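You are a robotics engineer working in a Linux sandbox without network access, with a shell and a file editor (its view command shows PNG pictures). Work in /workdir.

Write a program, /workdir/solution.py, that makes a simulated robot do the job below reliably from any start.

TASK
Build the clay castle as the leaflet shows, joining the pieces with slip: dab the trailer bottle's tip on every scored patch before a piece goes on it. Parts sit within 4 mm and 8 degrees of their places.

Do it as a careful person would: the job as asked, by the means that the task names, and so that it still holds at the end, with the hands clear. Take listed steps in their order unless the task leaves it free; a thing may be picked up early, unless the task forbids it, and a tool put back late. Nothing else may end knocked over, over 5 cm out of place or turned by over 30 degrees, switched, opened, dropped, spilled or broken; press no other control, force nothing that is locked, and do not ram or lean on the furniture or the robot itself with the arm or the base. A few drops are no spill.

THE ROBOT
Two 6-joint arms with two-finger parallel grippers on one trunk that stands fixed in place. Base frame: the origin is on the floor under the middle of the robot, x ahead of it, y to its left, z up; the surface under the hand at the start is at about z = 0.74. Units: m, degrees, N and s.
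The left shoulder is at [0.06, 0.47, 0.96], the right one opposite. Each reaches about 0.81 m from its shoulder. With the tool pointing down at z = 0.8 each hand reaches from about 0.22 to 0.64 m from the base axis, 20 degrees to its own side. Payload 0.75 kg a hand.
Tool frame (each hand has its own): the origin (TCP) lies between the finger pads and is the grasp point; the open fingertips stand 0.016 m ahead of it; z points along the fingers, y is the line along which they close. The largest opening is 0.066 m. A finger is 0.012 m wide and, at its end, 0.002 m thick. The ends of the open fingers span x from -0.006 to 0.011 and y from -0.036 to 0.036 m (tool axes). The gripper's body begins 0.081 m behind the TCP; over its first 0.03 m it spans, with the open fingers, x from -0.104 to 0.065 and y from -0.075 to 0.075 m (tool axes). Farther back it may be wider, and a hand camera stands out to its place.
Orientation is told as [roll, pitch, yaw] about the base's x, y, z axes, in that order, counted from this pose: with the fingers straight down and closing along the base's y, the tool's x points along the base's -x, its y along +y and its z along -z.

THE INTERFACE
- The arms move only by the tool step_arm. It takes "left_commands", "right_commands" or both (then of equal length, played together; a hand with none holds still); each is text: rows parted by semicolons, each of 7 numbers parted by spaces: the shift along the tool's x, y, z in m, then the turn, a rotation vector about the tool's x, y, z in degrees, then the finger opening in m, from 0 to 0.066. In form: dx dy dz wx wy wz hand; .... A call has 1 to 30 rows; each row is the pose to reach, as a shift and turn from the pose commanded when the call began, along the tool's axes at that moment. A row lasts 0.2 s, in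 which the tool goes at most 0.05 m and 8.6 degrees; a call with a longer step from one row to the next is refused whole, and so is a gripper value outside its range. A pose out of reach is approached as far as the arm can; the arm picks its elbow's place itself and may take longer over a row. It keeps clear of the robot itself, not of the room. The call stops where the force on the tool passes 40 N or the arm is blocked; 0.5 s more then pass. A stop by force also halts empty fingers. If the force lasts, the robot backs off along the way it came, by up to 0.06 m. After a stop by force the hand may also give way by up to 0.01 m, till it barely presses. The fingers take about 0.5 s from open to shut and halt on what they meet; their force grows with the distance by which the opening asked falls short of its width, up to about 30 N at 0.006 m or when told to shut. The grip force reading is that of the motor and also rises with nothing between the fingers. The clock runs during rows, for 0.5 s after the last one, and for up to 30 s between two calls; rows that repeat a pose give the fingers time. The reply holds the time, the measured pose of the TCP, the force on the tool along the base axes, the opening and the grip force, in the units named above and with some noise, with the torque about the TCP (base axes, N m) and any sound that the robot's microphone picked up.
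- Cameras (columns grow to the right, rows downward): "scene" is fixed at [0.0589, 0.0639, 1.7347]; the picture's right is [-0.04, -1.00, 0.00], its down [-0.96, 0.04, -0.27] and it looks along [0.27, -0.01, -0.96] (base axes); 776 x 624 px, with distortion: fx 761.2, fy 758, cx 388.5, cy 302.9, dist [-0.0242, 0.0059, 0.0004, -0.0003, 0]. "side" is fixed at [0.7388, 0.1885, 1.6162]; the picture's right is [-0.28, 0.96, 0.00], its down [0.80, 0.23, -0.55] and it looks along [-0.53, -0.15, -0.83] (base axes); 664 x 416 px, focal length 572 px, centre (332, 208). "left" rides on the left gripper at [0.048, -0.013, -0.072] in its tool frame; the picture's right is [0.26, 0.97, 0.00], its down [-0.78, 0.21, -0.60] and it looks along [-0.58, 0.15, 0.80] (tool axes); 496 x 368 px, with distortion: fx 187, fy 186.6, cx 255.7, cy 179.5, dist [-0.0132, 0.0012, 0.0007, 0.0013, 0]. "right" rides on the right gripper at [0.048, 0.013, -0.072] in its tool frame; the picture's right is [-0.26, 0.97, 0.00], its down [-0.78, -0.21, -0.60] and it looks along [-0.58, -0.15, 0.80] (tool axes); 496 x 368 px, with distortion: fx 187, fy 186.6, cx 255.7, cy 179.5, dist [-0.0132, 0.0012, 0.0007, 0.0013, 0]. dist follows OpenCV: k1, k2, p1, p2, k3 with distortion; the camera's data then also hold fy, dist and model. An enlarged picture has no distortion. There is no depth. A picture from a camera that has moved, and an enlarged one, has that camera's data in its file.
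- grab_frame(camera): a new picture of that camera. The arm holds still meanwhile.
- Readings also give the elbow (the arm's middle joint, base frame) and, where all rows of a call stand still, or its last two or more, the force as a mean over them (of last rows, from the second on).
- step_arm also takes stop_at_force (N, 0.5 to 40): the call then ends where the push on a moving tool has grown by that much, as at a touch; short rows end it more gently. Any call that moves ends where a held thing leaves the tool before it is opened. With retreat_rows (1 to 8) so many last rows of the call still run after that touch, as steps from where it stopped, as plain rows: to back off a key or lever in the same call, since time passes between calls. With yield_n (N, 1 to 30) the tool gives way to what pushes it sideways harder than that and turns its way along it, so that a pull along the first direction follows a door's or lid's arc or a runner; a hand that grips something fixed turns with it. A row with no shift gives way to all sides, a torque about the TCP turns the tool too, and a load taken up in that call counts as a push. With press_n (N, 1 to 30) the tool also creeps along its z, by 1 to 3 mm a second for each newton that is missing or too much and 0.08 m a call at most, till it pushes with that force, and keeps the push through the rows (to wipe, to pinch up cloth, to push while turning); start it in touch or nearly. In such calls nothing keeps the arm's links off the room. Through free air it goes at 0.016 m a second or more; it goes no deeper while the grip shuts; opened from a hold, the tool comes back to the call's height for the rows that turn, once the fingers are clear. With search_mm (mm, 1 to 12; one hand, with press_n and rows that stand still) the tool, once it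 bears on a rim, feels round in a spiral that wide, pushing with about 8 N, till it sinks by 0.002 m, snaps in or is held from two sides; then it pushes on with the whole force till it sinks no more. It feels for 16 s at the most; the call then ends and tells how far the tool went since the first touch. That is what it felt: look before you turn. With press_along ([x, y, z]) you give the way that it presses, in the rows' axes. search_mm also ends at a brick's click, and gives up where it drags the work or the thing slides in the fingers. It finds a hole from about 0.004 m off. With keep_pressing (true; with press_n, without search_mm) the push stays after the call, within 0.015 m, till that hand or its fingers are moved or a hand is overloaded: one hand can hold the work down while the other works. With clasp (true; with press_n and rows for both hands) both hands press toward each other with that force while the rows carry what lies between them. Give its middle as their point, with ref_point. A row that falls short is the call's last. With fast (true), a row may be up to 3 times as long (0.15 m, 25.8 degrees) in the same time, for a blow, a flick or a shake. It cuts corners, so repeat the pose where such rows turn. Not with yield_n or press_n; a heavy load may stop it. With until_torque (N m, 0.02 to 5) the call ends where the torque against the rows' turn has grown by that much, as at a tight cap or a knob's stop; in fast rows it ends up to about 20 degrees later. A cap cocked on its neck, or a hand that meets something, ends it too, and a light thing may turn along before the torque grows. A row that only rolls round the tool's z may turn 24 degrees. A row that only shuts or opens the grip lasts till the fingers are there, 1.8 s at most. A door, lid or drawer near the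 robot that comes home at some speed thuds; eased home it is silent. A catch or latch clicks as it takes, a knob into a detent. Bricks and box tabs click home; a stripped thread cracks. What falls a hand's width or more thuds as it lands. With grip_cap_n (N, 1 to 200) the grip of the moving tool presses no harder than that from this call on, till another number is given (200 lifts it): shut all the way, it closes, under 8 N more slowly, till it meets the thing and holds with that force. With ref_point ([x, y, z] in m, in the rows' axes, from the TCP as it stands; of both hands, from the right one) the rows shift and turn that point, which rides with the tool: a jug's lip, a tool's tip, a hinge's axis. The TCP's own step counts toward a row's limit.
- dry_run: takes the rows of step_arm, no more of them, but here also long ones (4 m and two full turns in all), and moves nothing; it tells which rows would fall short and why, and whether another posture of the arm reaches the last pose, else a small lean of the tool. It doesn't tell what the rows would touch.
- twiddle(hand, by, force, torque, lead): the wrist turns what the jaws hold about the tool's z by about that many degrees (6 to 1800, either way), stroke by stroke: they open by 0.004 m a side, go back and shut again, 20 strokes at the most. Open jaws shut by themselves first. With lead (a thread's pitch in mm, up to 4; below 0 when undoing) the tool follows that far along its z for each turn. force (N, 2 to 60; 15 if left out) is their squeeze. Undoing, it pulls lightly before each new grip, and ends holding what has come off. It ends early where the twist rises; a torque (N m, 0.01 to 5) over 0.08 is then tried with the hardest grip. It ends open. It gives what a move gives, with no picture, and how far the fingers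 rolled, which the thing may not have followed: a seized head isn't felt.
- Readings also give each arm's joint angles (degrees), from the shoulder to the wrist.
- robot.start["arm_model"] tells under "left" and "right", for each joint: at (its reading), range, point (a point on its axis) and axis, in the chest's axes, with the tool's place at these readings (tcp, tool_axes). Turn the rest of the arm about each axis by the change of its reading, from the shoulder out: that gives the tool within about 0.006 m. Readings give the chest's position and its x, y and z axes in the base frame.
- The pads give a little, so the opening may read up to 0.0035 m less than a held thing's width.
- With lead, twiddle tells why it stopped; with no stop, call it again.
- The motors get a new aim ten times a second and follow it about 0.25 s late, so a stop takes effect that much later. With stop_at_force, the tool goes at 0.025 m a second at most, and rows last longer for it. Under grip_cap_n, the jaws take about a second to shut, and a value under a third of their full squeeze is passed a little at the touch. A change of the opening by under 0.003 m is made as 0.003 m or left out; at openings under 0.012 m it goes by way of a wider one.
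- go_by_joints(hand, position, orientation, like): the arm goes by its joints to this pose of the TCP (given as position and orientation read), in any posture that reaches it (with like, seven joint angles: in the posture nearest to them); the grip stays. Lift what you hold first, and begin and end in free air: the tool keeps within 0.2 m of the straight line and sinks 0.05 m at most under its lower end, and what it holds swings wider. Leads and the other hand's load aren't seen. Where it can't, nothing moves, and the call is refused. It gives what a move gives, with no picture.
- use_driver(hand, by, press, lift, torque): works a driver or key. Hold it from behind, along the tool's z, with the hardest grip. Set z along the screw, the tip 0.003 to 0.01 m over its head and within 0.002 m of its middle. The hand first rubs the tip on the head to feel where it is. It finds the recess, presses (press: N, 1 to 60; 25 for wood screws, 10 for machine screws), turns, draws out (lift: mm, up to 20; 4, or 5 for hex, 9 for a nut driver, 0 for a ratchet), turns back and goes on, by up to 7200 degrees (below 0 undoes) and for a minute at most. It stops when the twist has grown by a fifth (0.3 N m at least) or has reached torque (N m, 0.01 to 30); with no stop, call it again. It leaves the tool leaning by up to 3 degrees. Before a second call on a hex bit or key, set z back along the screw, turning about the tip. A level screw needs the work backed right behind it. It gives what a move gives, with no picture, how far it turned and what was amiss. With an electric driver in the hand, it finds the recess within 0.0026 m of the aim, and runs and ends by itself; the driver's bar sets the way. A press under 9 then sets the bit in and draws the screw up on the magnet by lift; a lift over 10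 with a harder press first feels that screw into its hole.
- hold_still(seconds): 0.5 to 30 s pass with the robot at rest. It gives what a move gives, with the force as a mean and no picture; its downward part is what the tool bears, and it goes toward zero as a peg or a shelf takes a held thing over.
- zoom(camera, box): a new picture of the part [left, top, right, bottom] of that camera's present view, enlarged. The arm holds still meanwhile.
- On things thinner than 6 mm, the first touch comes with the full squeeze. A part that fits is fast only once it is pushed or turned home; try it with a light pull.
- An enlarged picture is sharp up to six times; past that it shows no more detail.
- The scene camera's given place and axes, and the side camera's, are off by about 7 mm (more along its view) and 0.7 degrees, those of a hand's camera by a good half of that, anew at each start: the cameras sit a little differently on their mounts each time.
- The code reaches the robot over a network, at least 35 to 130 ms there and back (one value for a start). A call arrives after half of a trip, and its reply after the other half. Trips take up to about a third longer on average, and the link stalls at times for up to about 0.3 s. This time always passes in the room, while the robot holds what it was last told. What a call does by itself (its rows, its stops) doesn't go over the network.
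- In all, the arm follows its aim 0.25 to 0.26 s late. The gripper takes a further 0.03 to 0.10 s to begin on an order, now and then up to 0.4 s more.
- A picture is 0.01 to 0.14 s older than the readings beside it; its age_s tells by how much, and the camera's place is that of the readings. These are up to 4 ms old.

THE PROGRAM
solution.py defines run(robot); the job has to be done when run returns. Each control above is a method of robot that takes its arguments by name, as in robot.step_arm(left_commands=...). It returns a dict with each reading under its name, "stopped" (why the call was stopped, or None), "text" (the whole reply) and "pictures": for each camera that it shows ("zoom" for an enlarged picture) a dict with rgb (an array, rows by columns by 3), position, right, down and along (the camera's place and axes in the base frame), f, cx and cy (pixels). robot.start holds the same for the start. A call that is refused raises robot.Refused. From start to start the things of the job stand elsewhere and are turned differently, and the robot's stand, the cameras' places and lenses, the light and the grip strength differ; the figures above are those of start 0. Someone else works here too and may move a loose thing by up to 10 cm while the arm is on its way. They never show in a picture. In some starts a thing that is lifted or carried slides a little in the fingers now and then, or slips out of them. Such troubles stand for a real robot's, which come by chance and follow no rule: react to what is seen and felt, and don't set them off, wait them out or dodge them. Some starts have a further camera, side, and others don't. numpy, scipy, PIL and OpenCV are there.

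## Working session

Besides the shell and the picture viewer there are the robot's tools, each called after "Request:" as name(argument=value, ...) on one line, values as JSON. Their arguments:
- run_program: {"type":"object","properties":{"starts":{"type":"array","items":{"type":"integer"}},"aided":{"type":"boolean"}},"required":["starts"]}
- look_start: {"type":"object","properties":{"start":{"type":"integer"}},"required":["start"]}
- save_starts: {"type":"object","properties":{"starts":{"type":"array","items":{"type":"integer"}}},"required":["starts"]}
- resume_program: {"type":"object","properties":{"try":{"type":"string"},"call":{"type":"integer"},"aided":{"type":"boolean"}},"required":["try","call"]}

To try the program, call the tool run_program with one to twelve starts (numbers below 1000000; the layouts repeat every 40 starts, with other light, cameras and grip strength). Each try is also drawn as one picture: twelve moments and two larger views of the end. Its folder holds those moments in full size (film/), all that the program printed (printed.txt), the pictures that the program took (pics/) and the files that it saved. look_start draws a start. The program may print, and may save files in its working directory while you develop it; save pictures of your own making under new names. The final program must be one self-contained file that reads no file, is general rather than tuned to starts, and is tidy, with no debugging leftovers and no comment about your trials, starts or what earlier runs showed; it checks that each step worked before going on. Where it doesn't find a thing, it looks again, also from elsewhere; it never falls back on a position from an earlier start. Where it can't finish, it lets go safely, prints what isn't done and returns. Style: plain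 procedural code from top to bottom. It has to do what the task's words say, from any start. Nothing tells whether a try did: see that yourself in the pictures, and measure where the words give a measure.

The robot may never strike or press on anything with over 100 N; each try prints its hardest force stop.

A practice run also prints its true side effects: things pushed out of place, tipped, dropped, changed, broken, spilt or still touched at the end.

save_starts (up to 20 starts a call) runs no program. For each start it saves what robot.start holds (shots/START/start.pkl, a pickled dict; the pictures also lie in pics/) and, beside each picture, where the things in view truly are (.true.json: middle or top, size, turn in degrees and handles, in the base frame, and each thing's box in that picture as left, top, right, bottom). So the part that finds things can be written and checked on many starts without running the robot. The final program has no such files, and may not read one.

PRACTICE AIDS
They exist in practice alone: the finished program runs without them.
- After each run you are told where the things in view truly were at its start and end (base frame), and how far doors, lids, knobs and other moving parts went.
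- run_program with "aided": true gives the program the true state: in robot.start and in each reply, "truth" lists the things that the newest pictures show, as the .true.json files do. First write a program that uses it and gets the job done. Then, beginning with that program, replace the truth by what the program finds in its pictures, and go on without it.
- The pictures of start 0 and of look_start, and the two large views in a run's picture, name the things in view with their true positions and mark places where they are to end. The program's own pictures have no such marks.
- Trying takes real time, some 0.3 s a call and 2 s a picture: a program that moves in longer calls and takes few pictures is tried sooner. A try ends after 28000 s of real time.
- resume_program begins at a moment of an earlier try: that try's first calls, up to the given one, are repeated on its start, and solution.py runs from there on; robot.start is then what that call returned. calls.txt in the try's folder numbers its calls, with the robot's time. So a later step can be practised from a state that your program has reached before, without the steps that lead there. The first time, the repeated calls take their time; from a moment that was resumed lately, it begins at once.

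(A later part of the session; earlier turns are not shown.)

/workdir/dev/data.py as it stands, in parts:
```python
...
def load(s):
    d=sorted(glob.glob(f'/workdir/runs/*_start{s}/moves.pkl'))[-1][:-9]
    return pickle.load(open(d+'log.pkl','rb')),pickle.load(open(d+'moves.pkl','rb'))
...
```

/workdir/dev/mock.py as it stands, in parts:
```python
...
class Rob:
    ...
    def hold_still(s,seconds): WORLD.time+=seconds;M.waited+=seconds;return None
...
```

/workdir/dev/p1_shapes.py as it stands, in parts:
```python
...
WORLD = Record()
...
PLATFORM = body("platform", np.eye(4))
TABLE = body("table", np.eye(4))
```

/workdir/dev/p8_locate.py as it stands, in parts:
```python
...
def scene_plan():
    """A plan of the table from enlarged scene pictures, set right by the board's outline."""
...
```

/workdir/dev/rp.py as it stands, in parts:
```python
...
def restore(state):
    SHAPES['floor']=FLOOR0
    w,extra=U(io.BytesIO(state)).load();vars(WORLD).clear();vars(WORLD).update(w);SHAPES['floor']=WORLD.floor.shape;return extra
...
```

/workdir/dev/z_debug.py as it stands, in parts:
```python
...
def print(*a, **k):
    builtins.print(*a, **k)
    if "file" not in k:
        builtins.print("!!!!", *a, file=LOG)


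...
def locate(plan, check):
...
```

```bash
cd /workdir; export OMP_NUM_THREADS=1; cat runs/036_start60/fault.txt | head -20; ls runs/036_start60; cat runs/036_start60/printed.txt | tail -5; cd dev; python3 seats.py 36; sed -i 's/^  for d in sorted(\(.*\)):$/  for d in sorted(\1):\n    if not glob.glob(d+"\/L*.pkl"): continue/' score.py; python3 score.py 36
```

```text
P001.pkl
calls.txt
fault.txt
film
film.png
log.txt
pics
printed.txt
solution.py
_start68 win -0.3  0.3 |sho  0.2  1.0 |sho -0.3 -1.3 |gat -0.3  0.6 |roo -0.4  0.2 |tur -0.6  0.3 |spi -1.1  0.8 |tow -0.2  1.7 |tow -0.8 -0.6 |con  0.6  1.4 |con -0.3  0.1 |
_start69 win  0.2 -0.2 |sho -0.3 -0.0 |sho -0.2  0.7 |gat -0.1 -0.8 |roo  0.7  0.2 |tur  1.4 -0.4 |spi  1.2 -0.5 |tow  0.6 -0.2 |tow  0.0  0.5 |con  0.6 -0.7 |con  0.7  0.8 |
_start70 win -0.4  0.6 |sho -1.5  0.7 |sho -0.5 -1.2 |gat -1.0 -0.3 |roo -0.9 -0.3 |tur -0.4  0.1 |spi -1.4 -0.5 |tow -1.5  0.2 |tow -0.9 -1.0 |con -0.4 -0.1 |con -0.8 -1.1 |
_start71 win  0.2  0.9 |sho -0.2  0.9 |sho  0.1  1.2 |gat -0.1  0.3 |roo  0.9  0.9 |tur  0.5  0.8 |spi  0.6  0.9 |tow  0.4  0.9 |tow  0.3  0.1 |con  0.3  0.3 |con -0.1  0.9 |
_start75 win  0.1  0.9 |sho -0.1  0.9 |sho  0.5 -0.2 |gat -0.2 -0.3 |roo -0.2  0.5 |tur -0.1  0.1 |spi -1.0  0.0 |tow  0.2  1.1 |tow -0.8 -0.9 |con -0.1  0.5 |con  0.1 -0.6 |
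_start78 win -0.4  0.1 |sho -0.3 -0.7 |sho -0.9  0.0 |gat -0.3 -0.2 |roo  0.1 -0.2 |tur  0.1  0.3 |spi -0.4 -0.2 |tow -0.4 -0.7 |tow  0.3  0.7 |con  0.0 -1.0 |con  0.5  0.1 |
_start84 win -0.1  0.5 |sho -0.3 -0.2 |sho  0.5 -0.9 |gat -0.9  0.0 |roo -0.2 -0.3 |tur -0.1  0.1 |spi -1.1 -0.7 |tow -0.2  0.1 |tow -0.5 -0.6 |con -0.3 -0.7 |con -0.3 -0.1 |
_start85 win  0.6  1.2 |sho  0.4  0.1 |sho -0.2 -0.0 |gat  0.0 -0.1 |roo -0.1  0.3 |tur -0.2  0.4 |spi -0.3  0.2 |tow  0.4 -0.1 |tow -0.7  1.4 |con -0.4 -0.2 |con -0.1  0.9 |
window wall true-seen mean [-0.   0.5] sd [0.3 0.4]  seen-place mean [0.6 0.1] sd [0.8 1.2]
gate wall true-seen mean [-0.4 -0.1] sd [0.4 0.4]  seen-place mean [0.4 0.5] sd [0.5 1.1]
short wall true-seen mean [-0.2  0.1] sd [0.5 0.8]  seen-place mean [-0.   0.6] sd [0.8 0.9]
roof true-seen mean [-0.   0.2] sd [0.6 0.4]  seen-place mean [ 0.5 -0. ] sd [0.9 0.9]
turret true-seen mean [0.1 0.2] sd [0.6 0.3]  seen-place mean [-0.7  0.1] sd [0.7 0.4]
spire true-seen mean [-0.4  0. ] sd [0.8 0.6]  seen-place mean [0.2 0.2] sd [0.8 0.6]
tower true-seen mean [-0.2  0.2] sd [0.6 0.8]  seen-place mean [-0.1 -0. ] sd [0.9 0.8]
cone true-seen mean [0. 0.] sd [0.4 0.7]  seen-place mean [-0.2  0.5] sd [0.5 0.7]
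036_start65 11 max 255.7 mm 33 deg tilt 0 | gate(37.3,-3.3,0.0) wind(0.3,1.9,0.0) roun(198.2,-55.5,-10.0) cone(-40.2,121.3,-80.0) shor(6.8,172.6,-10.0) roun(42.0,135.5,-10.0) cone(-63.9,199.6,-80.0) batt(-166.4,40.1,-65.0) squa(207.6,128.5,-76.0) pyra(182.9,75.0,-104.0)
036_start67 11 max 1235.1 mm 20 deg tilt 90 | roun(-143.2,-951.0,-775.0) cone(237.8,-115.9,-80.0) roun(-91.2,-92.7,-27.0) cone(25.4,-113.8,-80.0) batt(0.1,-2.5,-0.0) pyra(-256.9,3.0,-104.0)
036_start68 11 max 3.0 mm 1 deg tilt 1 | shor(2.1,2.1,0.0) roun(-0.6,1.7,1.0) cone(0.4,2.7,1.0) shor(-1.9,-0.1,0.0) roun(-2.2,0.3,0.0)
036_start69 11 max 2.8 mm 1 deg tilt 2 | shor(0.1,-1.9,1.0) batt(2.1,-1.5,1.0)
036_start70 11 max 2.3 mm 1 deg tilt 1 | roun(-2.2,-0.7,0.0) cone(-1.6,1.7,-0.0) roun(-1.6,-0.3,1.0)
036_start71 11 max 4.0 mm 1 deg tilt 1 | gate(1.0,2.5,0.0) wind(2.0,3.5,0.0) shor(0.0,2.5,0.0) roun(2.3,0.5,1.0) batt(1.0,1.5,-0.0) squa(1.0,1.5,-0.0) pyra(2.0,1.5,-0.0)
036_start75 11 max 2.6 mm 1 deg tilt 1 | shor(0.5,2.6,0.0)
036_start78 11 max 1.8 mm 1 deg tilt 1 | 
036_start84 11 max 2.2 mm 1 deg tilt 1 | shor(-1.2,1.8,0.0) roun(-0.8,1.3,1.0) squa(-2.1,0.5,-0.0)
036_start85 11 max 2.1 mm 2 deg tilt 1 | wind(2.0,-0.4,0.0) roun(-1.5,0.8,1.0)
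036_start99 11 max 414.6 mm 28 deg tilt 90 | gate(-203.4,-39.2,-10.0) wind(-80.1,-123.8,-10.0) shor(-102.6,78.3,-17.0) roun(-162.9,-123.8,-10.0) cone(143.1,-103.6,-80.0) shor(-103.1,-181.1,-10.0) roun(-262.4,74.3,-25.0) cone(212.5,-149.0,-80.0) batt(169.2,-5.6,-65.0) squa(-364.5,-178.8,-84.0) pyra(-34.8,-144.5,-104.0)
```

```bash
cd /workdir; cat dev/p3_survey.py
```

```text
# ---------------------------------------------------------------- the table as the scene camera shows it

FINE, COARSE = 0.6 * MM, 1.2 * MM


def plan_view(eye, low, high, pixel):
    """An empty view from the eye straight down on the rectangle low..high of the board's level."""
    size = np.round((high - low)[::-1] / pixel).astype(int)
    centre = (high - eye[:2])[::-1] / pixel
    return make_view(np.zeros((size[1], size[0], 3), np.uint8), pose([[0, -1, 0], [-1, 0, 0], [0, 0, -1]], eye),
                     (eye[2] - BOARD_Z) / pixel, *centre)


def lens_of(view):
    return np.array([[view.f, 0, view.centre[0]], [0, view.f, view.centre[1]], [0, 0, 1]])


def paint(target, source, like=None):
    """Draw a view into another from the same place; with like, at that picture's exposure."""
    warp = lens_of(target) @ target.T[:3, :3].T @ source.T[:3, :3] @ np.linalg.inv(lens_of(source))
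    size = tuple(int(n) for n in target.size)
    rgb = cv2.warpPerspective(source.rgb, warp, size, borderMode=cv2.BORDER_REPLICATE)
    if like is None:
        target.rgb = rgb
        return
    inside = cv2.warpPerspective(np.full(source.rgb.shape[:2], 255, np.uint8), warp, size) == 255
    x, y, width, height = cv2.boundingRect(inside.astype(np.uint8))
    if width:
        part = np.s_[y:y + height, x:x + width]
        mask = inside[part][..., None]
        wanted, got = (cv2.blur(((image[part] + 1.0) * mask).astype(np.float32), (41, 41)) for image in (like, rgb))
        np.copyto(target.rgb[part], np.clip(rgb[part] * wanted / np.maximum(got, 1e-3), 0, 255), "unsafe", mask)


def find_board(picture):
    """The board's pose, from its outline in the whole scene picture."""
    view = plan_view(picture.T[:3, 3], np.array([0.0, -0.85]), np.array([0.85, 0.75]), 2.5 * MM)
    paint(view, picture)
    maps, best = edge_maps(view, 2), (0, None)
    for yaw in np.arange(-105, -74.9, 1.0) * DEG:
        board = body("board", pose(rot_z(yaw), (0.4, 0, TABLE_Z)))
        _, pixels, normals = edge_points(view, board, 8)
        places = np.array([(x, y, TABLE_Z) for x in np.arange(0.25, 0.6, 0.004) for y in np.arange(-0.3, 0.2, 0.004)])
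        shifts = (project(view, places) - project(view, board.T[:3, 3])).astype(np.float32)
        score = look_up(maps, direction_layer(normals), pixels[:, 0] + shifts[:, :1], pixels[:, 1] + shifts[:, 1:])
        ends = np.abs(normals[:, 0]) > 0.7
        far = ~ends & (pixels[:, 1] < pixels[:, 1].mean())
        score = score[:, ends].mean(1) + 0.8 * score[:, far].mean(1) + 0.4 * score[:, ~ends & ~far].mean(1)
        best = max(best, (score.max(), pose(rot_z(yaw), places[score.argmax()])), key=lambda b: b[0])
    return body("board", best[1])


def tile_boxes(picture, points):
    """Boxes, each a third of the picture wide and high, that cover these points."""
    size = picture.size // 3
    pixels = project(picture, points)
    pixels = pixels[((pixels > 0) & (pixels < picture.size)).all(1)]
    boxes = []
    while len(pixels):
        left = pixels[:, 0].min()
        top = pixels[pixels[:, 0] < left + size[0] - 16, 1].min()
        corner = np.clip(np.array([left, top], int) - 8, 0, picture.size - size)
        boxes.append([int(n) for n in (*corner, *(corner + size))])
        pixels = pixels[~((pixels >= corner) & (pixels <= corner + size)).all(1)]
    return boxes


def silhouette(view, things):
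    mask = np.zeros(view.size[::-1], np.uint8)
    for thing in things:
        for part in thing.shape.parts:
            hull = cv2.convexHull(np.round(8 * project(view, apply(thing.T, part.corners))).astype(np.int32))
            cv2.fillConvexPoly(mask, hull, 1, shift=3)
    return mask


def grown(mask, pixels):
    return cv2.dilate(mask, cv2.getStructuringElement(cv2.MORPH_ELLIPSE, (2 * pixels + 1,) * 2))


def clay_map(view, board):
    """How much each pixel of a plan view has the colour of lit clay (0 to 1); the floor is the sample."""
    colours = cv2.GaussianBlur(channels(view), (0, 0), 1.0)
    on_board = colours[silhouette(view, [board]) > 0]
    clay = np.median(on_board[on_board[:, 1] > np.percentile(on_board[:, 1], 94)], 0)
    return clay_tint(colours, clay) * np.clip((colours[..., 1] - clay[1] + 0.34) / 0.24, 0, 1)


def off_board(board, point):
    """How far a point lies outside the board's outline (below 0: inside)."""
    return (np.abs(apply(inverse(board.T), point)[:2]) - board.shape.corners.max(0)[:2]).max()


def resting(kind, R, view, pixel, board):
    """The thing turned by R with its middle at this pixel and its lowest corner on the ground."""
    shape = SHAPES[kind]
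    drop = -((shape.corners - shape.middle) @ R[2]).min()
    z = drop + (BOARD_Z if off_board(board, onto_level(view, pixel, BOARD_Z + drop)) < 0 else TABLE_Z)
    return body(kind, pose(R, onto_level(view, pixel, z) - R @ shape.middle))


def lying_faces(kind):
    """The turns from upright that lay a thing flat in another way."""
    side, end, over = rot_x(90 * DEG), rot_y(90 * DEG), rot_x(180 * DEG)
    if "wall" in kind:
        return [side, end]
    return {"roof": [over, side], "cone": [rot_x(124 * DEG)], "spire": [rot_x(126 * DEG)]}.get(kind, [side])


def attitudes(kind, how):
    """Turns that cover the ways a thing can be "upright", "lying" flat or "leaning"."""
    shape = SHAPES[kind]
    if how == "upright":
        count = int(2 * np.pi * max(shape.radius, 0.03) / (5 * MM) / shape.turns) if shape.turns else 1
        return [rot_z(2 * np.pi * k / count / max(shape.turns, 1)) for k in range(count)]
    box = kind not in ("roof", "spire", "cone", "bottle")
    if how == "lying":
        return [rot_z(yaw * DEG) @ R for R in lying_faces(kind) for yaw in range(0, 180 if box else 360, 9)
                if kind != "turret"]
    tilts = np.arange(15, 1 + (45 if kind == "turret" else 90 if box else 135 if kind in ("spire", "cone") else 180), 15)
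    rolls = {0: [0], 2: [0, 25, 65, 90, 115, 155], 4: [0, 30, 60]}[shape.turns]
    return [rot_z(yaw * DEG) @ rot_x(tilt * DEG) @ rot_z(roll * DEG) for tilt in tilts for roll in rolls
            for yaw in range(0, 180 if box and tilt == 90 else 360, 12)]


def seat_spread(thing, shift_mm, turn_deg):
    """How a thing can be off: along its support if it stands flat, else in any way."""
    if thing.flat:
        return spread([shift_mm, shift_mm, 0.15], [0.15, 0.15, turn_deg])
    return spread([shift_mm] * 3, [turn_deg] * 3)


def candidates(survey, kind, seed, how):
    """The best fitting poses of one kind of thing near a pixel of the coarse plan."""
    coarse, shape = survey.coarse, SHAPES[kind]
    reach = int(0.7 * shape.radius / COARSE) + 4
    step = 1 if how == "upright" and reach < 40 else 2
    shifts = np.mgrid[-reach:reach + 1:step, -reach:reach + 1:step].reshape(2, -1).T.astype(np.float32)
    shifts = shifts[np.hypot(*shifts.T) <= reach]
    maps, rough, inner = edge_maps(coarse, 2), [], inner_points(shape, 40)
    for R in attitudes(kind, how):
        thing = resting(kind, R, coarse, seed, survey.board)
        _, pixels, normals = edge_points(coarse, thing, max(4, 0.12 * shape.radius / COARSE), plain=True)
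        if len(pixels) > 8:
            inside = project(coarse, apply(thing.T, inner)).astype(np.float32)
            score = look_up(maps, direction_layer(normals), pixels[:, 0] + shifts[:, :1],
                            pixels[:, 1] + shifts[:, 1:]).mean(1)
            if "stand" not in kind:
                score += 0.4 * look_up(survey.clay[None], 0, inside[:, 0] + shifts[:, :1],
                                       inside[:, 1] + shifts[:, 1:]).mean(1)
            for _ in range(1 if how == "leaning" else 2):
                rough.append((score.max(), R, seed + shifts[score.argmax()]))
                score[np.hypot(*(shifts - shifts[score.argmax()]).T) < 4] = 0
    found = []
    for _, R, pixel in sorted(rough, key=lambda r: -r[0])[:12 if how == "leaning" else 8 if "wall" in kind else 4]:
        thing = resting(kind, R, coarse, pixel, survey.board)
        thing.flat = how != "leaning"
        judge(survey, thing, seat_spread(thing, 2.0, 6.0))
        found.append(thing)
    return found


def judge(survey, thing, factor):
    """Fit a thing to the fine plan; score it by its edges and by how well it covers a clay-coloured area."""
    view = cropped(survey.fine, middle_of(thing), thing.shape.radius + 0.02, FINE)
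    fit(view, [thing], [freedom([thing], factor)], [PLATFORM], survey.things, step=3)
    mask = silhouette(survey.coarse, [thing])
    x, y, width, height = cv2.boundingRect(mask)
    part = np.s_[max(y - 12, 0):y + height + 12, max(x - 12, 0):x + width + 12]
    mask, clay, rest = mask[part], survey.clay[part], survey.explained[part] == 0
    covered = clay[mask > 0].sum()
    beside = clay[(grown(mask, 8) > grown(mask, 1)) & rest].sum()
    colour = 0.4 * covered / max(mask.sum(), 1) + 0.3 * covered / max(covered + 2 * beside, 1)
    on_table = apply(inverse(survey.board.T), middle_of(thing))[1] > -0.125
    thing.score = on_table * (thing.match * thing.seen / (thing.seen + 8) + (0.6 if "stand" in thing.kind else colour))


def prepare_survey(fine, board, leaflet):
    small = cv2.resize(fine.rgb[:fine.size[1] // 2 * 2, :fine.size[0] // 2 * 2], None, fx=0.5, fy=0.5,
                       interpolation=cv2.INTER_AREA)
    coarse = make_view(small, fine.T, fine.f / 2, *((fine.centre - 0.5) / 2))
    worked = body("board", board.T)
    worked.shape = solid([block((-520, 420), (-145, 225), (0, 9))])
    barred = grown(silhouette(coarse, [leaflet]), 2) | (1 - silhouette(coarse, [worked]))
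    return Record(fine=fine, coarse=coarse, board=board, clay=clay_map(coarse, board), barred=barred,
                  explained=barred, things=[])


def accept(survey, thing):
    survey.things.append(thing)
    survey.explained = survey.explained | grown(silhouette(survey.coarse, [thing]), 2)


def seeds_of(survey):
    """Pixels in the clay-coloured areas that no thing explains yet, each with the size of its area."""
    mask = ((survey.clay > 0.5) & (survey.explained == 0)).astype(np.uint8)
    count, labels, stats, middles = cv2.connectedComponentsWithStats(cv2.morphologyEx(
        cv2.morphologyEx(mask, cv2.MORPH_CLOSE, np.ones((3, 3), np.uint8)), cv2.MORPH_OPEN, np.ones((4, 4), np.uint8)))
    seeds = []
    for label in range(1, count):
        area = stats[label, cv2.CC_STAT_AREA] * COARSE ** 2
        if area > 1.6e-4:
            seeds.append((middles[label], area))
            depth = cv2.distanceTransform((labels == label).astype(np.uint8), cv2.DIST_L2, 3)
            for _ in range(min(int(area / 12e-4), 4)):
                cv2.circle(depth, tuple(int(n) for n in seeds[-1][0]), int(max(depth.max(), 0.022 / COARSE)), 0, -1)
                if depth.max() > 3:
                    seeds.append((np.array(cv2.minMaxLoc(depth)[3], float), area))
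    return seeds


def likelihood(survey, thing, how):
    """Things mostly stand on the board, seldom lie far from it, and hardly where a close look found nothing."""
    outside = off_board(survey.board, middle_of(thing))
    inland = outside < -0.025
    refuted = sum(0.05 + 0.07 * (kind == thing.kind) for kind, point in WORLD.refuted
                  if np.linalg.norm(point - middle_of(thing)) < 0.03)
    return (0.1 * (how == "upright" and inland) - (how == "leaning") * (0.05 + 0.15 * inland)
            - 3 * max(outside - 0.05, 0) - min(refuted, 0.3))


def detect(survey, missing, seeds=None):
    """Look for the missing kinds: first for clear cases that stand, then in any attitude. Gives the things found."""
    found, missing, tried = [], list(missing), {}
    for ways, enough in ((["upright"], 1.15), (["upright", "lying"], 1.1), (["upright", "lying", "leaning"], 1.1),
                         (["upright", "lying", "leaning"], 0.85)):
        pool = []
        for (seed, area), kind, how in itertools.product(seeds or seeds_of(survey), sorted(set(missing)), ways):
            if area > 0.2 * SHAPES[kind].radius ** 2 and (how == "upright" or "stand" not in kind and kind != "floor"):
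                key = (*seed.astype(int) // 3, kind, how)
                if key not in tried:
                    tried[key] = candidates(survey, kind, seed, how)
                    for thing in tried[key]:
                        thing.score += likelihood(survey, thing, how)
                pool += tried[key]
        claimed = survey.explained > survey.barred
        for thing in sorted(pool, key=lambda t: -t.score - 3 * t.shape.radius):
            mask = silhouette(survey.coarse, [thing])
            if thing.kind not in missing or thing.score < enough or not mask.any() or claimed[mask > 0].mean() > 0.45:
                continue
            claimed |= grown(mask, 2) > 0
            if "leaning" in ways or off_board(survey.board, middle_of(thing)) < -0.015 or thing.score > enough + 0.3:
                accept(survey, thing)
                missing.remove(thing.kind)
                found.append(thing)
                thing.rivals = [t.T for t in sorted(pool, key=lambda t: -t.score) if t.kind == thing.kind
                                and np.linalg.norm(middle_of(t) - middle_of(thing)) < 0.02][:6]
    return found
```

```bash
cd /workdir; export OMP_NUM_THREADS=1; cat runs/036_start60/calls.txt; ls -la runs/036_start60/ runs/036_start60/pics | head -50; cat runs/036_start60/pics/003*.json 2>/dev/null | head -c 600; grep -H " P1 " runs/036_*/log.txt runs/033_*/log.txt | cut -c1-170
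```

```text
1 1.4 s step_arm
2 2.8 s step_arm
3 7.1 s step_arm
4 9.7 s step_arm
5 9.8 s grab_frame
6 10.5 s zoom
7 10.6 s zoom
8 10.7 s zoom
9 10.9 s zoom
10 11.0 s zoom
runs/036_start60/:
total 2664
drwxr-xr-x   4 agent agent    4096 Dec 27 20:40 .
drwxr-xr-x 101 agent agent    4096 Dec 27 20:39 ..
-rw-r--r--   1 agent agent 1652682 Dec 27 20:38 P001.pkl
-rw-r--r--   1 agent agent     158 Jan  1  1970 calls.txt
-rw-r--r--   1 agent agent       0 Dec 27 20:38 fault.txt
drwxr-xr-x   2 agent agent    4096 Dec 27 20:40 film
-rw-r--r--   1 agent agent  920311 Jan  1  1970 film.png
-rw-r--r--   1 agent agent      23 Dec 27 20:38 log.txt
drwxr-xr-x   2 agent agent    4096 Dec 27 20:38 pics
-rw-r--r--   1 agent agent       0 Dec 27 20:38 printed.txt
-rw-r--r--   1 agent agent  123137 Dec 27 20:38 solution.py

runs/036_start60/pics:
total 5452
drwxr-xr-x 2 agent agent   4096 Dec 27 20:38 .
drwxr-xr-x 4 agent agent   4096 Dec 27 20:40 ..
-rw-r--r-- 1 agent agent    274 Jan  1  1970 000_left.json
-rw-r--r-- 1 agent agent 247002 Jan  1  1970 000_left.png
-rw-r--r-- 1 agent agent    276 Jan  1  1970 000_right.json
-rw-r--r-- 1 agent agent 253809 Jan  1  1970 000_right.png
-rw-r--r-- 1 agent agent    276 Jan  1  1970 000_scene.json
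-rw-r--r-- 1 agent agent 677981 Jan  1  1970 000_scene.png
-rw-r--r-- 1 agent agent    198 Jan  1  1970 000_side.json
-rw-r--r-- 1 agent agent 401245 Jan  1  1970 000_side.png
-rw-r--r-- 1 agent agent    276 Jan  1  1970 006_scene.json
-rw-r--r-- 1 agent agent 680015 Jan  1  1970 006_scene.png
-rw-r--r-- 1 agent agent    198 Jan  1  1970 007_zoom.json
-rw-r--r-- 1 agent agent 653378 Jan  1  1970 007_zoom.png
-rw-r--r-- 1 agent agent    198 Jan  1  1970 008_zoom.json
-rw-r--r-- 1 agent agent 675147 Jan  1  1970 008_zoom.png
-rw-r--r-- 1 agent agent    197 Jan  1  1970 009_zoom.json
-rw-r--r-- 1 agent agent 686613 Jan  1  1970 009_zoom.png
-rw-r--r-- 1 agent agent    199 Jan  1  1970 010_zoom.json
-rw-r--r-- 1 agent agent 633651 Jan  1  1970 010_zoom.png
-rw-r--r-- 1 agent agent    200 Jan  1  1970 011_zoom.json
-rw-r--r-- 1 agent agent 608460 Jan  1  1970 011_zoom.png
runs/036_start65/log.txt:[   10 c13 p9] P1 58.9s lost [] tipped [('bottle', 0), ('spire', 146)] unknown ['window wall', 'window wall', 'turret']
runs/036_start67/log.txt:[   10 c11 p7] P1 47.6s lost [] tipped [('bottle', 0), ('turret', 0), ('short wall', 0), ('tower', 90)] unknown ['window wall', 'window wall', 't
runs/036_start68/log.txt:[   10 c8 p4] P1 38.2s lost [] tipped [('bottle', 0), ('short wall', 90), ('tower', 99)] unknown ['window wall', 'window wall', 'turret', 'short 
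runs/036_start69/log.txt:[    9 c12 p8] P1 37.2s lost [] tipped [('bottle', 0), ('tower', 79), ('short wall', 30), ('tower', 0)] unknown ['window wall', 'window wall', 't
runs/036_start70/log.txt:[   10 c11 p7] P1 47.8s lost [] tipped [('bottle', 0), ('short wall', 0), ('short wall', 61)] unknown ['window wall', 'window wall', 'turret', 's
runs/036_start71/log.txt:[   10 c14 p10] P1 44.7s lost [] tipped [('bottle', 0), ('turret', 30), ('short wall', 0), ('tower', 0)] unknown ['window wall', 'window wall', '
runs/036_start75/log.txt:[   10 c11 p7] P1 48.5s lost [] tipped [('bottle', 0), ('short wall', 90), ('short wall', 79)] unknown ['window wall', 'window wall', 'turret', '
runs/036_start78/log.txt:[   10 c11 p7] P1 52.7s lost [] tipped [('bottle', 0), ('tower', 79), ('short wall', 0), ('tower', 3), ('cone', 23)] unknown ['window wall', 'win
runs/036_start84/log.txt:[   10 c11 p7] P1 47.1s lost [] tipped [('bottle', 0), ('turret', 5), ('tower', 0), ('short wall', 90), ('tower', 0)] unknown ['window wall', 'wi
runs/036_start85/log.txt:[   10 c15 p11] P1 35.8s lost [] tipped [('bottle', 0), ('spire', 0), ('tower', 0), ('tower', 0)] unknown ['window wall', 'window wall', 'turret'
runs/036_start99/log.txt:[   10 c13 p9] P1 49.9s lost [] tipped [('bottle', 0), ('turret', 8), ('short wall', 0), ('short wall', 58), ('tower', 70)] unknown ['window wall
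runs/033_start44/log.txt:[   10 c11 p7] P1 44.3s lost [] tipped [('bottle', 0), ('turret', 0), ('tower', 0), ('short wall', 92), ('tower', 12)] unknown ['window wall', 'w
runs/033_start48/log.txt:[   10 c11 p7] P1 38.3s lost [] tipped [('bottle', 0), ('tower', 80)] unknown ['window wall', 'window wall', 'turret', 'tower']
runs/033_start49/log.txt:[   10 c11 p7] P1 47.0s lost [] tipped [('bottle', 0), ('short wall', 34), ('tower', 0)] unknown ['window wall', 'window wall', 'turret', 'short 
runs/033_start51/log.txt:[    9 c11 p7] P1 38.4s lost [] tipped [('bottle', 0), ('short wall', 0), ('tower', 42), ('cone', 0)] unknown ['window wall', 'window wall', 'tur
runs/033_start52/log.txt:[    9 c11 p7] P1 32.3s lost [] tipped [('bottle', 0), ('tower', 90), ('tower', 1)] unknown ['window wall', 'window wall', 'turret', 'tower']
runs/033_start56/log.txt:[    9 c11 p7] P1 53.6s lost [] tipped [('bottle', 0), ('short wall', 0), ('tower', 90)] unknown ['window wall', 'window wall', 'turret', 'tower'
runs/033_start57/log.txt:[   10 c9 p5] P1 30.2s lost [] tipped [('bottle', 0), ('turret', 0), ('tower', 90)] unknown ['window wall', 'window wall', 'turret', 'tower']
runs/033_start59/log.txt:[    9 c13 p9] P1 43.7s lost [] tipped [('bottle', 0), ('turret', 7), ('short wall', 0), ('short wall', 59), ('tower', 71)] unknown ['window wall
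runs/033_start62/log.txt:[    9 c11 p7] P1 52.9s lost [] tipped [('bottle', 0), ('spire', 0), ('tower', 0), ('short wall', 15), ('tower', 93), ('cone', 0)] unknown ['wind
runs/033_start64/log.txt:[   10 c8 p4] P1 35.8s lost [] tipped [('bottle', 0), ('tower', 90), ('tower', 93)] unknown ['window wall', 'window wall', 'turret', 'tower', 'to
runs/033_start66/log.txt:[    9 c11 p7] P1 40.0s lost [] tipped [('bottle', 0), ('turret', 0), ('tower', 90)] unknown ['window wall', 'window wall', 'turret', 'tower']
```

```bash
cd /workdir; cat > solution.py <<'EOF'
import time, resource
def run(robot):
    print([(n, resource.getrlimit(getattr(resource, n))) for n in ("RLIMIT_CPU", "RLIMIT_AS", "RLIMIT_DATA")], flush=True)
    for seconds in (50, 58, 65, 90, 130):
        t = time.process_time()
        while time.process_time() - t < seconds:
            pass
        print(seconds, robot.hold_still(seconds=0.5)["t"], flush=True)
    raise SystemError("end of the test")
EOF
```

```text
(no output)
```

Request:
resume_program(try="036_start60", call=2, aided=true)

```text
start 60: the program crashed; ended at 158 s after 5 calls; force stops 0; side effects: none; picture: runs/037_start60/film.png
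truly, at the start (base frame, m): castle floor middle [0.445, -0.156, 0.753], turned 92.0 degrees; gate wall middle [0.423, 0.07, 0.776], turned -90.0 degrees; window wall middle [0.495, 0.055, 0.776], turned -90.0 degrees; short wall middle [0.322, 0.112, 0.776], turned 14.0 degrees; round tower middle [0.573, 0.205, 0.768], turned 102.0 degrees; cone roof middle [0.33, -0.251, 0.769], turned -20.0 degrees; short wall middle [0.304, 0.15, 0.776], turned -122.0 degrees; round tower middle [0.373, 0.197, 0.783], turned 121.0 degrees; cone roof middle [0.309, -0.413, 0.769], turned -99.0 degrees; battlement roof middle [0.461, -0.319, 0.758], turned -12.0 degrees; square turret middle [0.348, 0.03, 0.762], turned 155.0 degrees; pyramid spire middle [0.304, -0.168, 0.765], turned -18.0 degrees; slip trailer bottle middle [0.445, -0.405, 0.829], turned -90.0 degrees; clay pieces board middle [0.415, -0.12, 0.744], turned -90.0 degrees; trailer stand middle [0.445, -0.405, 0.786], turned -90.0 degrees; wire scoring tool middle [0.568, 0.159, 0.746], turned -86.0 degrees
truly, at the end (base frame, m): castle floor middle [0.445, -0.156, 0.753], turned 92.0 degrees; gate wall middle [0.423, 0.07, 0.776], turned -90.0 degrees; window wall middle [0.495, 0.055, 0.776], turned -90.0 degrees; short wall middle [0.322, 0.112, 0.776], turned 14.0 degrees; round tower middle [0.573, 0.205, 0.768], turned 102.0 degrees; cone roof middle [0.33, -0.251, 0.769], turned -20.0 degrees; short wall middle [0.304, 0.15, 0.776], turned -122.0 degrees; round tower middle [0.373, 0.197, 0.783], turned 121.0 degrees; cone roof middle [0.309, -0.413, 0.769], turned -99.0 degrees; battlement roof middle [0.461, -0.319, 0.758], turned -12.0 degrees; square turret middle [0.348, 0.03, 0.762], turned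 155.0 degrees; pyramid spire middle [0.304, -0.168, 0.765], turned -18.0 degrees; slip trailer bottle middle [0.445, -0.405, 0.829], turned -90.0 degrees; trailer stand middle [0.445, -0.405, 0.786], turned -90.0 degrees; clay pieces board middle [0.415, -0.12, 0.744], turned -90.0 degrees; wire scoring tool middle [0.568, 0.159, 0.746], turned -86.0 degrees
[('RLIMIT_CPU', (-1, -1)), ('RLIMIT_AS', (-1, -1)), ('RLIMIT_DATA', (-1, -1))]
50 33.9
58 65.0
65 96.1
90 127.2
130 158.3
Traceback (most recent call last):
  File "solution.py", line 9, in run
    raise SystemError("end of the test")
SystemError: end of the test
```

```bash
cd /workdir; export OMP_NUM_THREADS=1; cat > /tmp/r60.py <<'EOF'
exec(open('/workdir/dev/rp.py').read())
import resource,faulthandler
faulthandler.dump_traceback_later(200,exit=True)
resource.setrlimit(resource.RLIMIT_AS,(int(2.0e9),)*2)
d='/workdir/runs/036_start60/pics/'
def pic(n):
    p=json.load(open(d+n+'.json'));p['rgb']=cv2.imread(d+n+'.png')[...,::-1].copy();return p
print(list(pic('006_scene')))
restore(pickle.load(open('/workdir/runs/036_start60/P001.pkl','rb'))[0])
WORLD.leaflet=None;WORLD.fixtures=[TABLE,PLATFORM]
zs=iter(['%03d_zoom'%i for i in range(7,12)])
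WORLD.robot.grab_frame=lambda **k:{'pictures':{'scene':pic('006_scene')}}
WORLD.robot.zoom=lambda **k:{'pictures':{'zoom':pic(next(zs))}}
t=time.time();locate(scene_plan(),True);print(time.time()-t,resource.getrusage(0).ru_maxrss/1e3)
EOF
python3 /tmp/r60.py 2>&1 | tail -20
```

```text
['position', 'right', 'down', 'along', 'f', 'cx', 'cy', 'fy', 'dist', 'model', 'age_s', 'rgb']
34.908079385757446 403.852
```

```bash
cd /workdir && ls dev && wc -l dev/p*.py && cat build.sh && ls runs | tail -30
```

```text
bare.py
cams.pkl
data.py
dbg.py
dettest.py
drops.py
dropstat.py
e1.py
e10.py
e2.py
e3.py
e4.py
e5.py
e6.py
e7.py
e8.py
e9.py
ed.py
full0.pkl
k0.py
lk.py
mock.py
moved.py
ov.py
p1_shapes.py
p2_vision.py
p3_survey.py
p4_arm.py
p5_identify.py
p6_travel.py
p7_look.py
p8_locate.py
p9_route.py
pa_build.py
plans.py
raw.py
refine.py
rp.py
score.py
seats.py
x1.py
x2.py
x3.py
z_debug.py
z_resume.py
   248 dev/p1_shapes.py
   267 dev/p2_vision.py
   250 dev/p3_survey.py
   186 dev/p4_arm.py
    82 dev/p5_identify.py
   112 dev/p6_travel.py
   208 dev/p7_look.py
   175 dev/p8_locate.py
   204 dev/p9_route.py
   615 dev/pa_build.py
    16 dev/plans.py
  2363 total
#!/bin/sh
# build.sh [dev part...] : concatenate the parts into solution.py
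cd /workdir; cat dev/p[0-9a]_*.py "$@" > solution.py; python3 -m py_compile solution.py && wc -l solution.py
032_start45
032_start47
032_start53
033_start44
033_start48
033_start49
033_start51
033_start52
033_start56
033_start57
033_start59
033_start60
033_start62
033_start64
033_start66
034_start66
035_start66
036_start60
036_start65
036_start67
036_start68
036_start69
036_start70
036_start71
036_start75
036_start78
036_start84
036_start85
036_start99
037_start60
```

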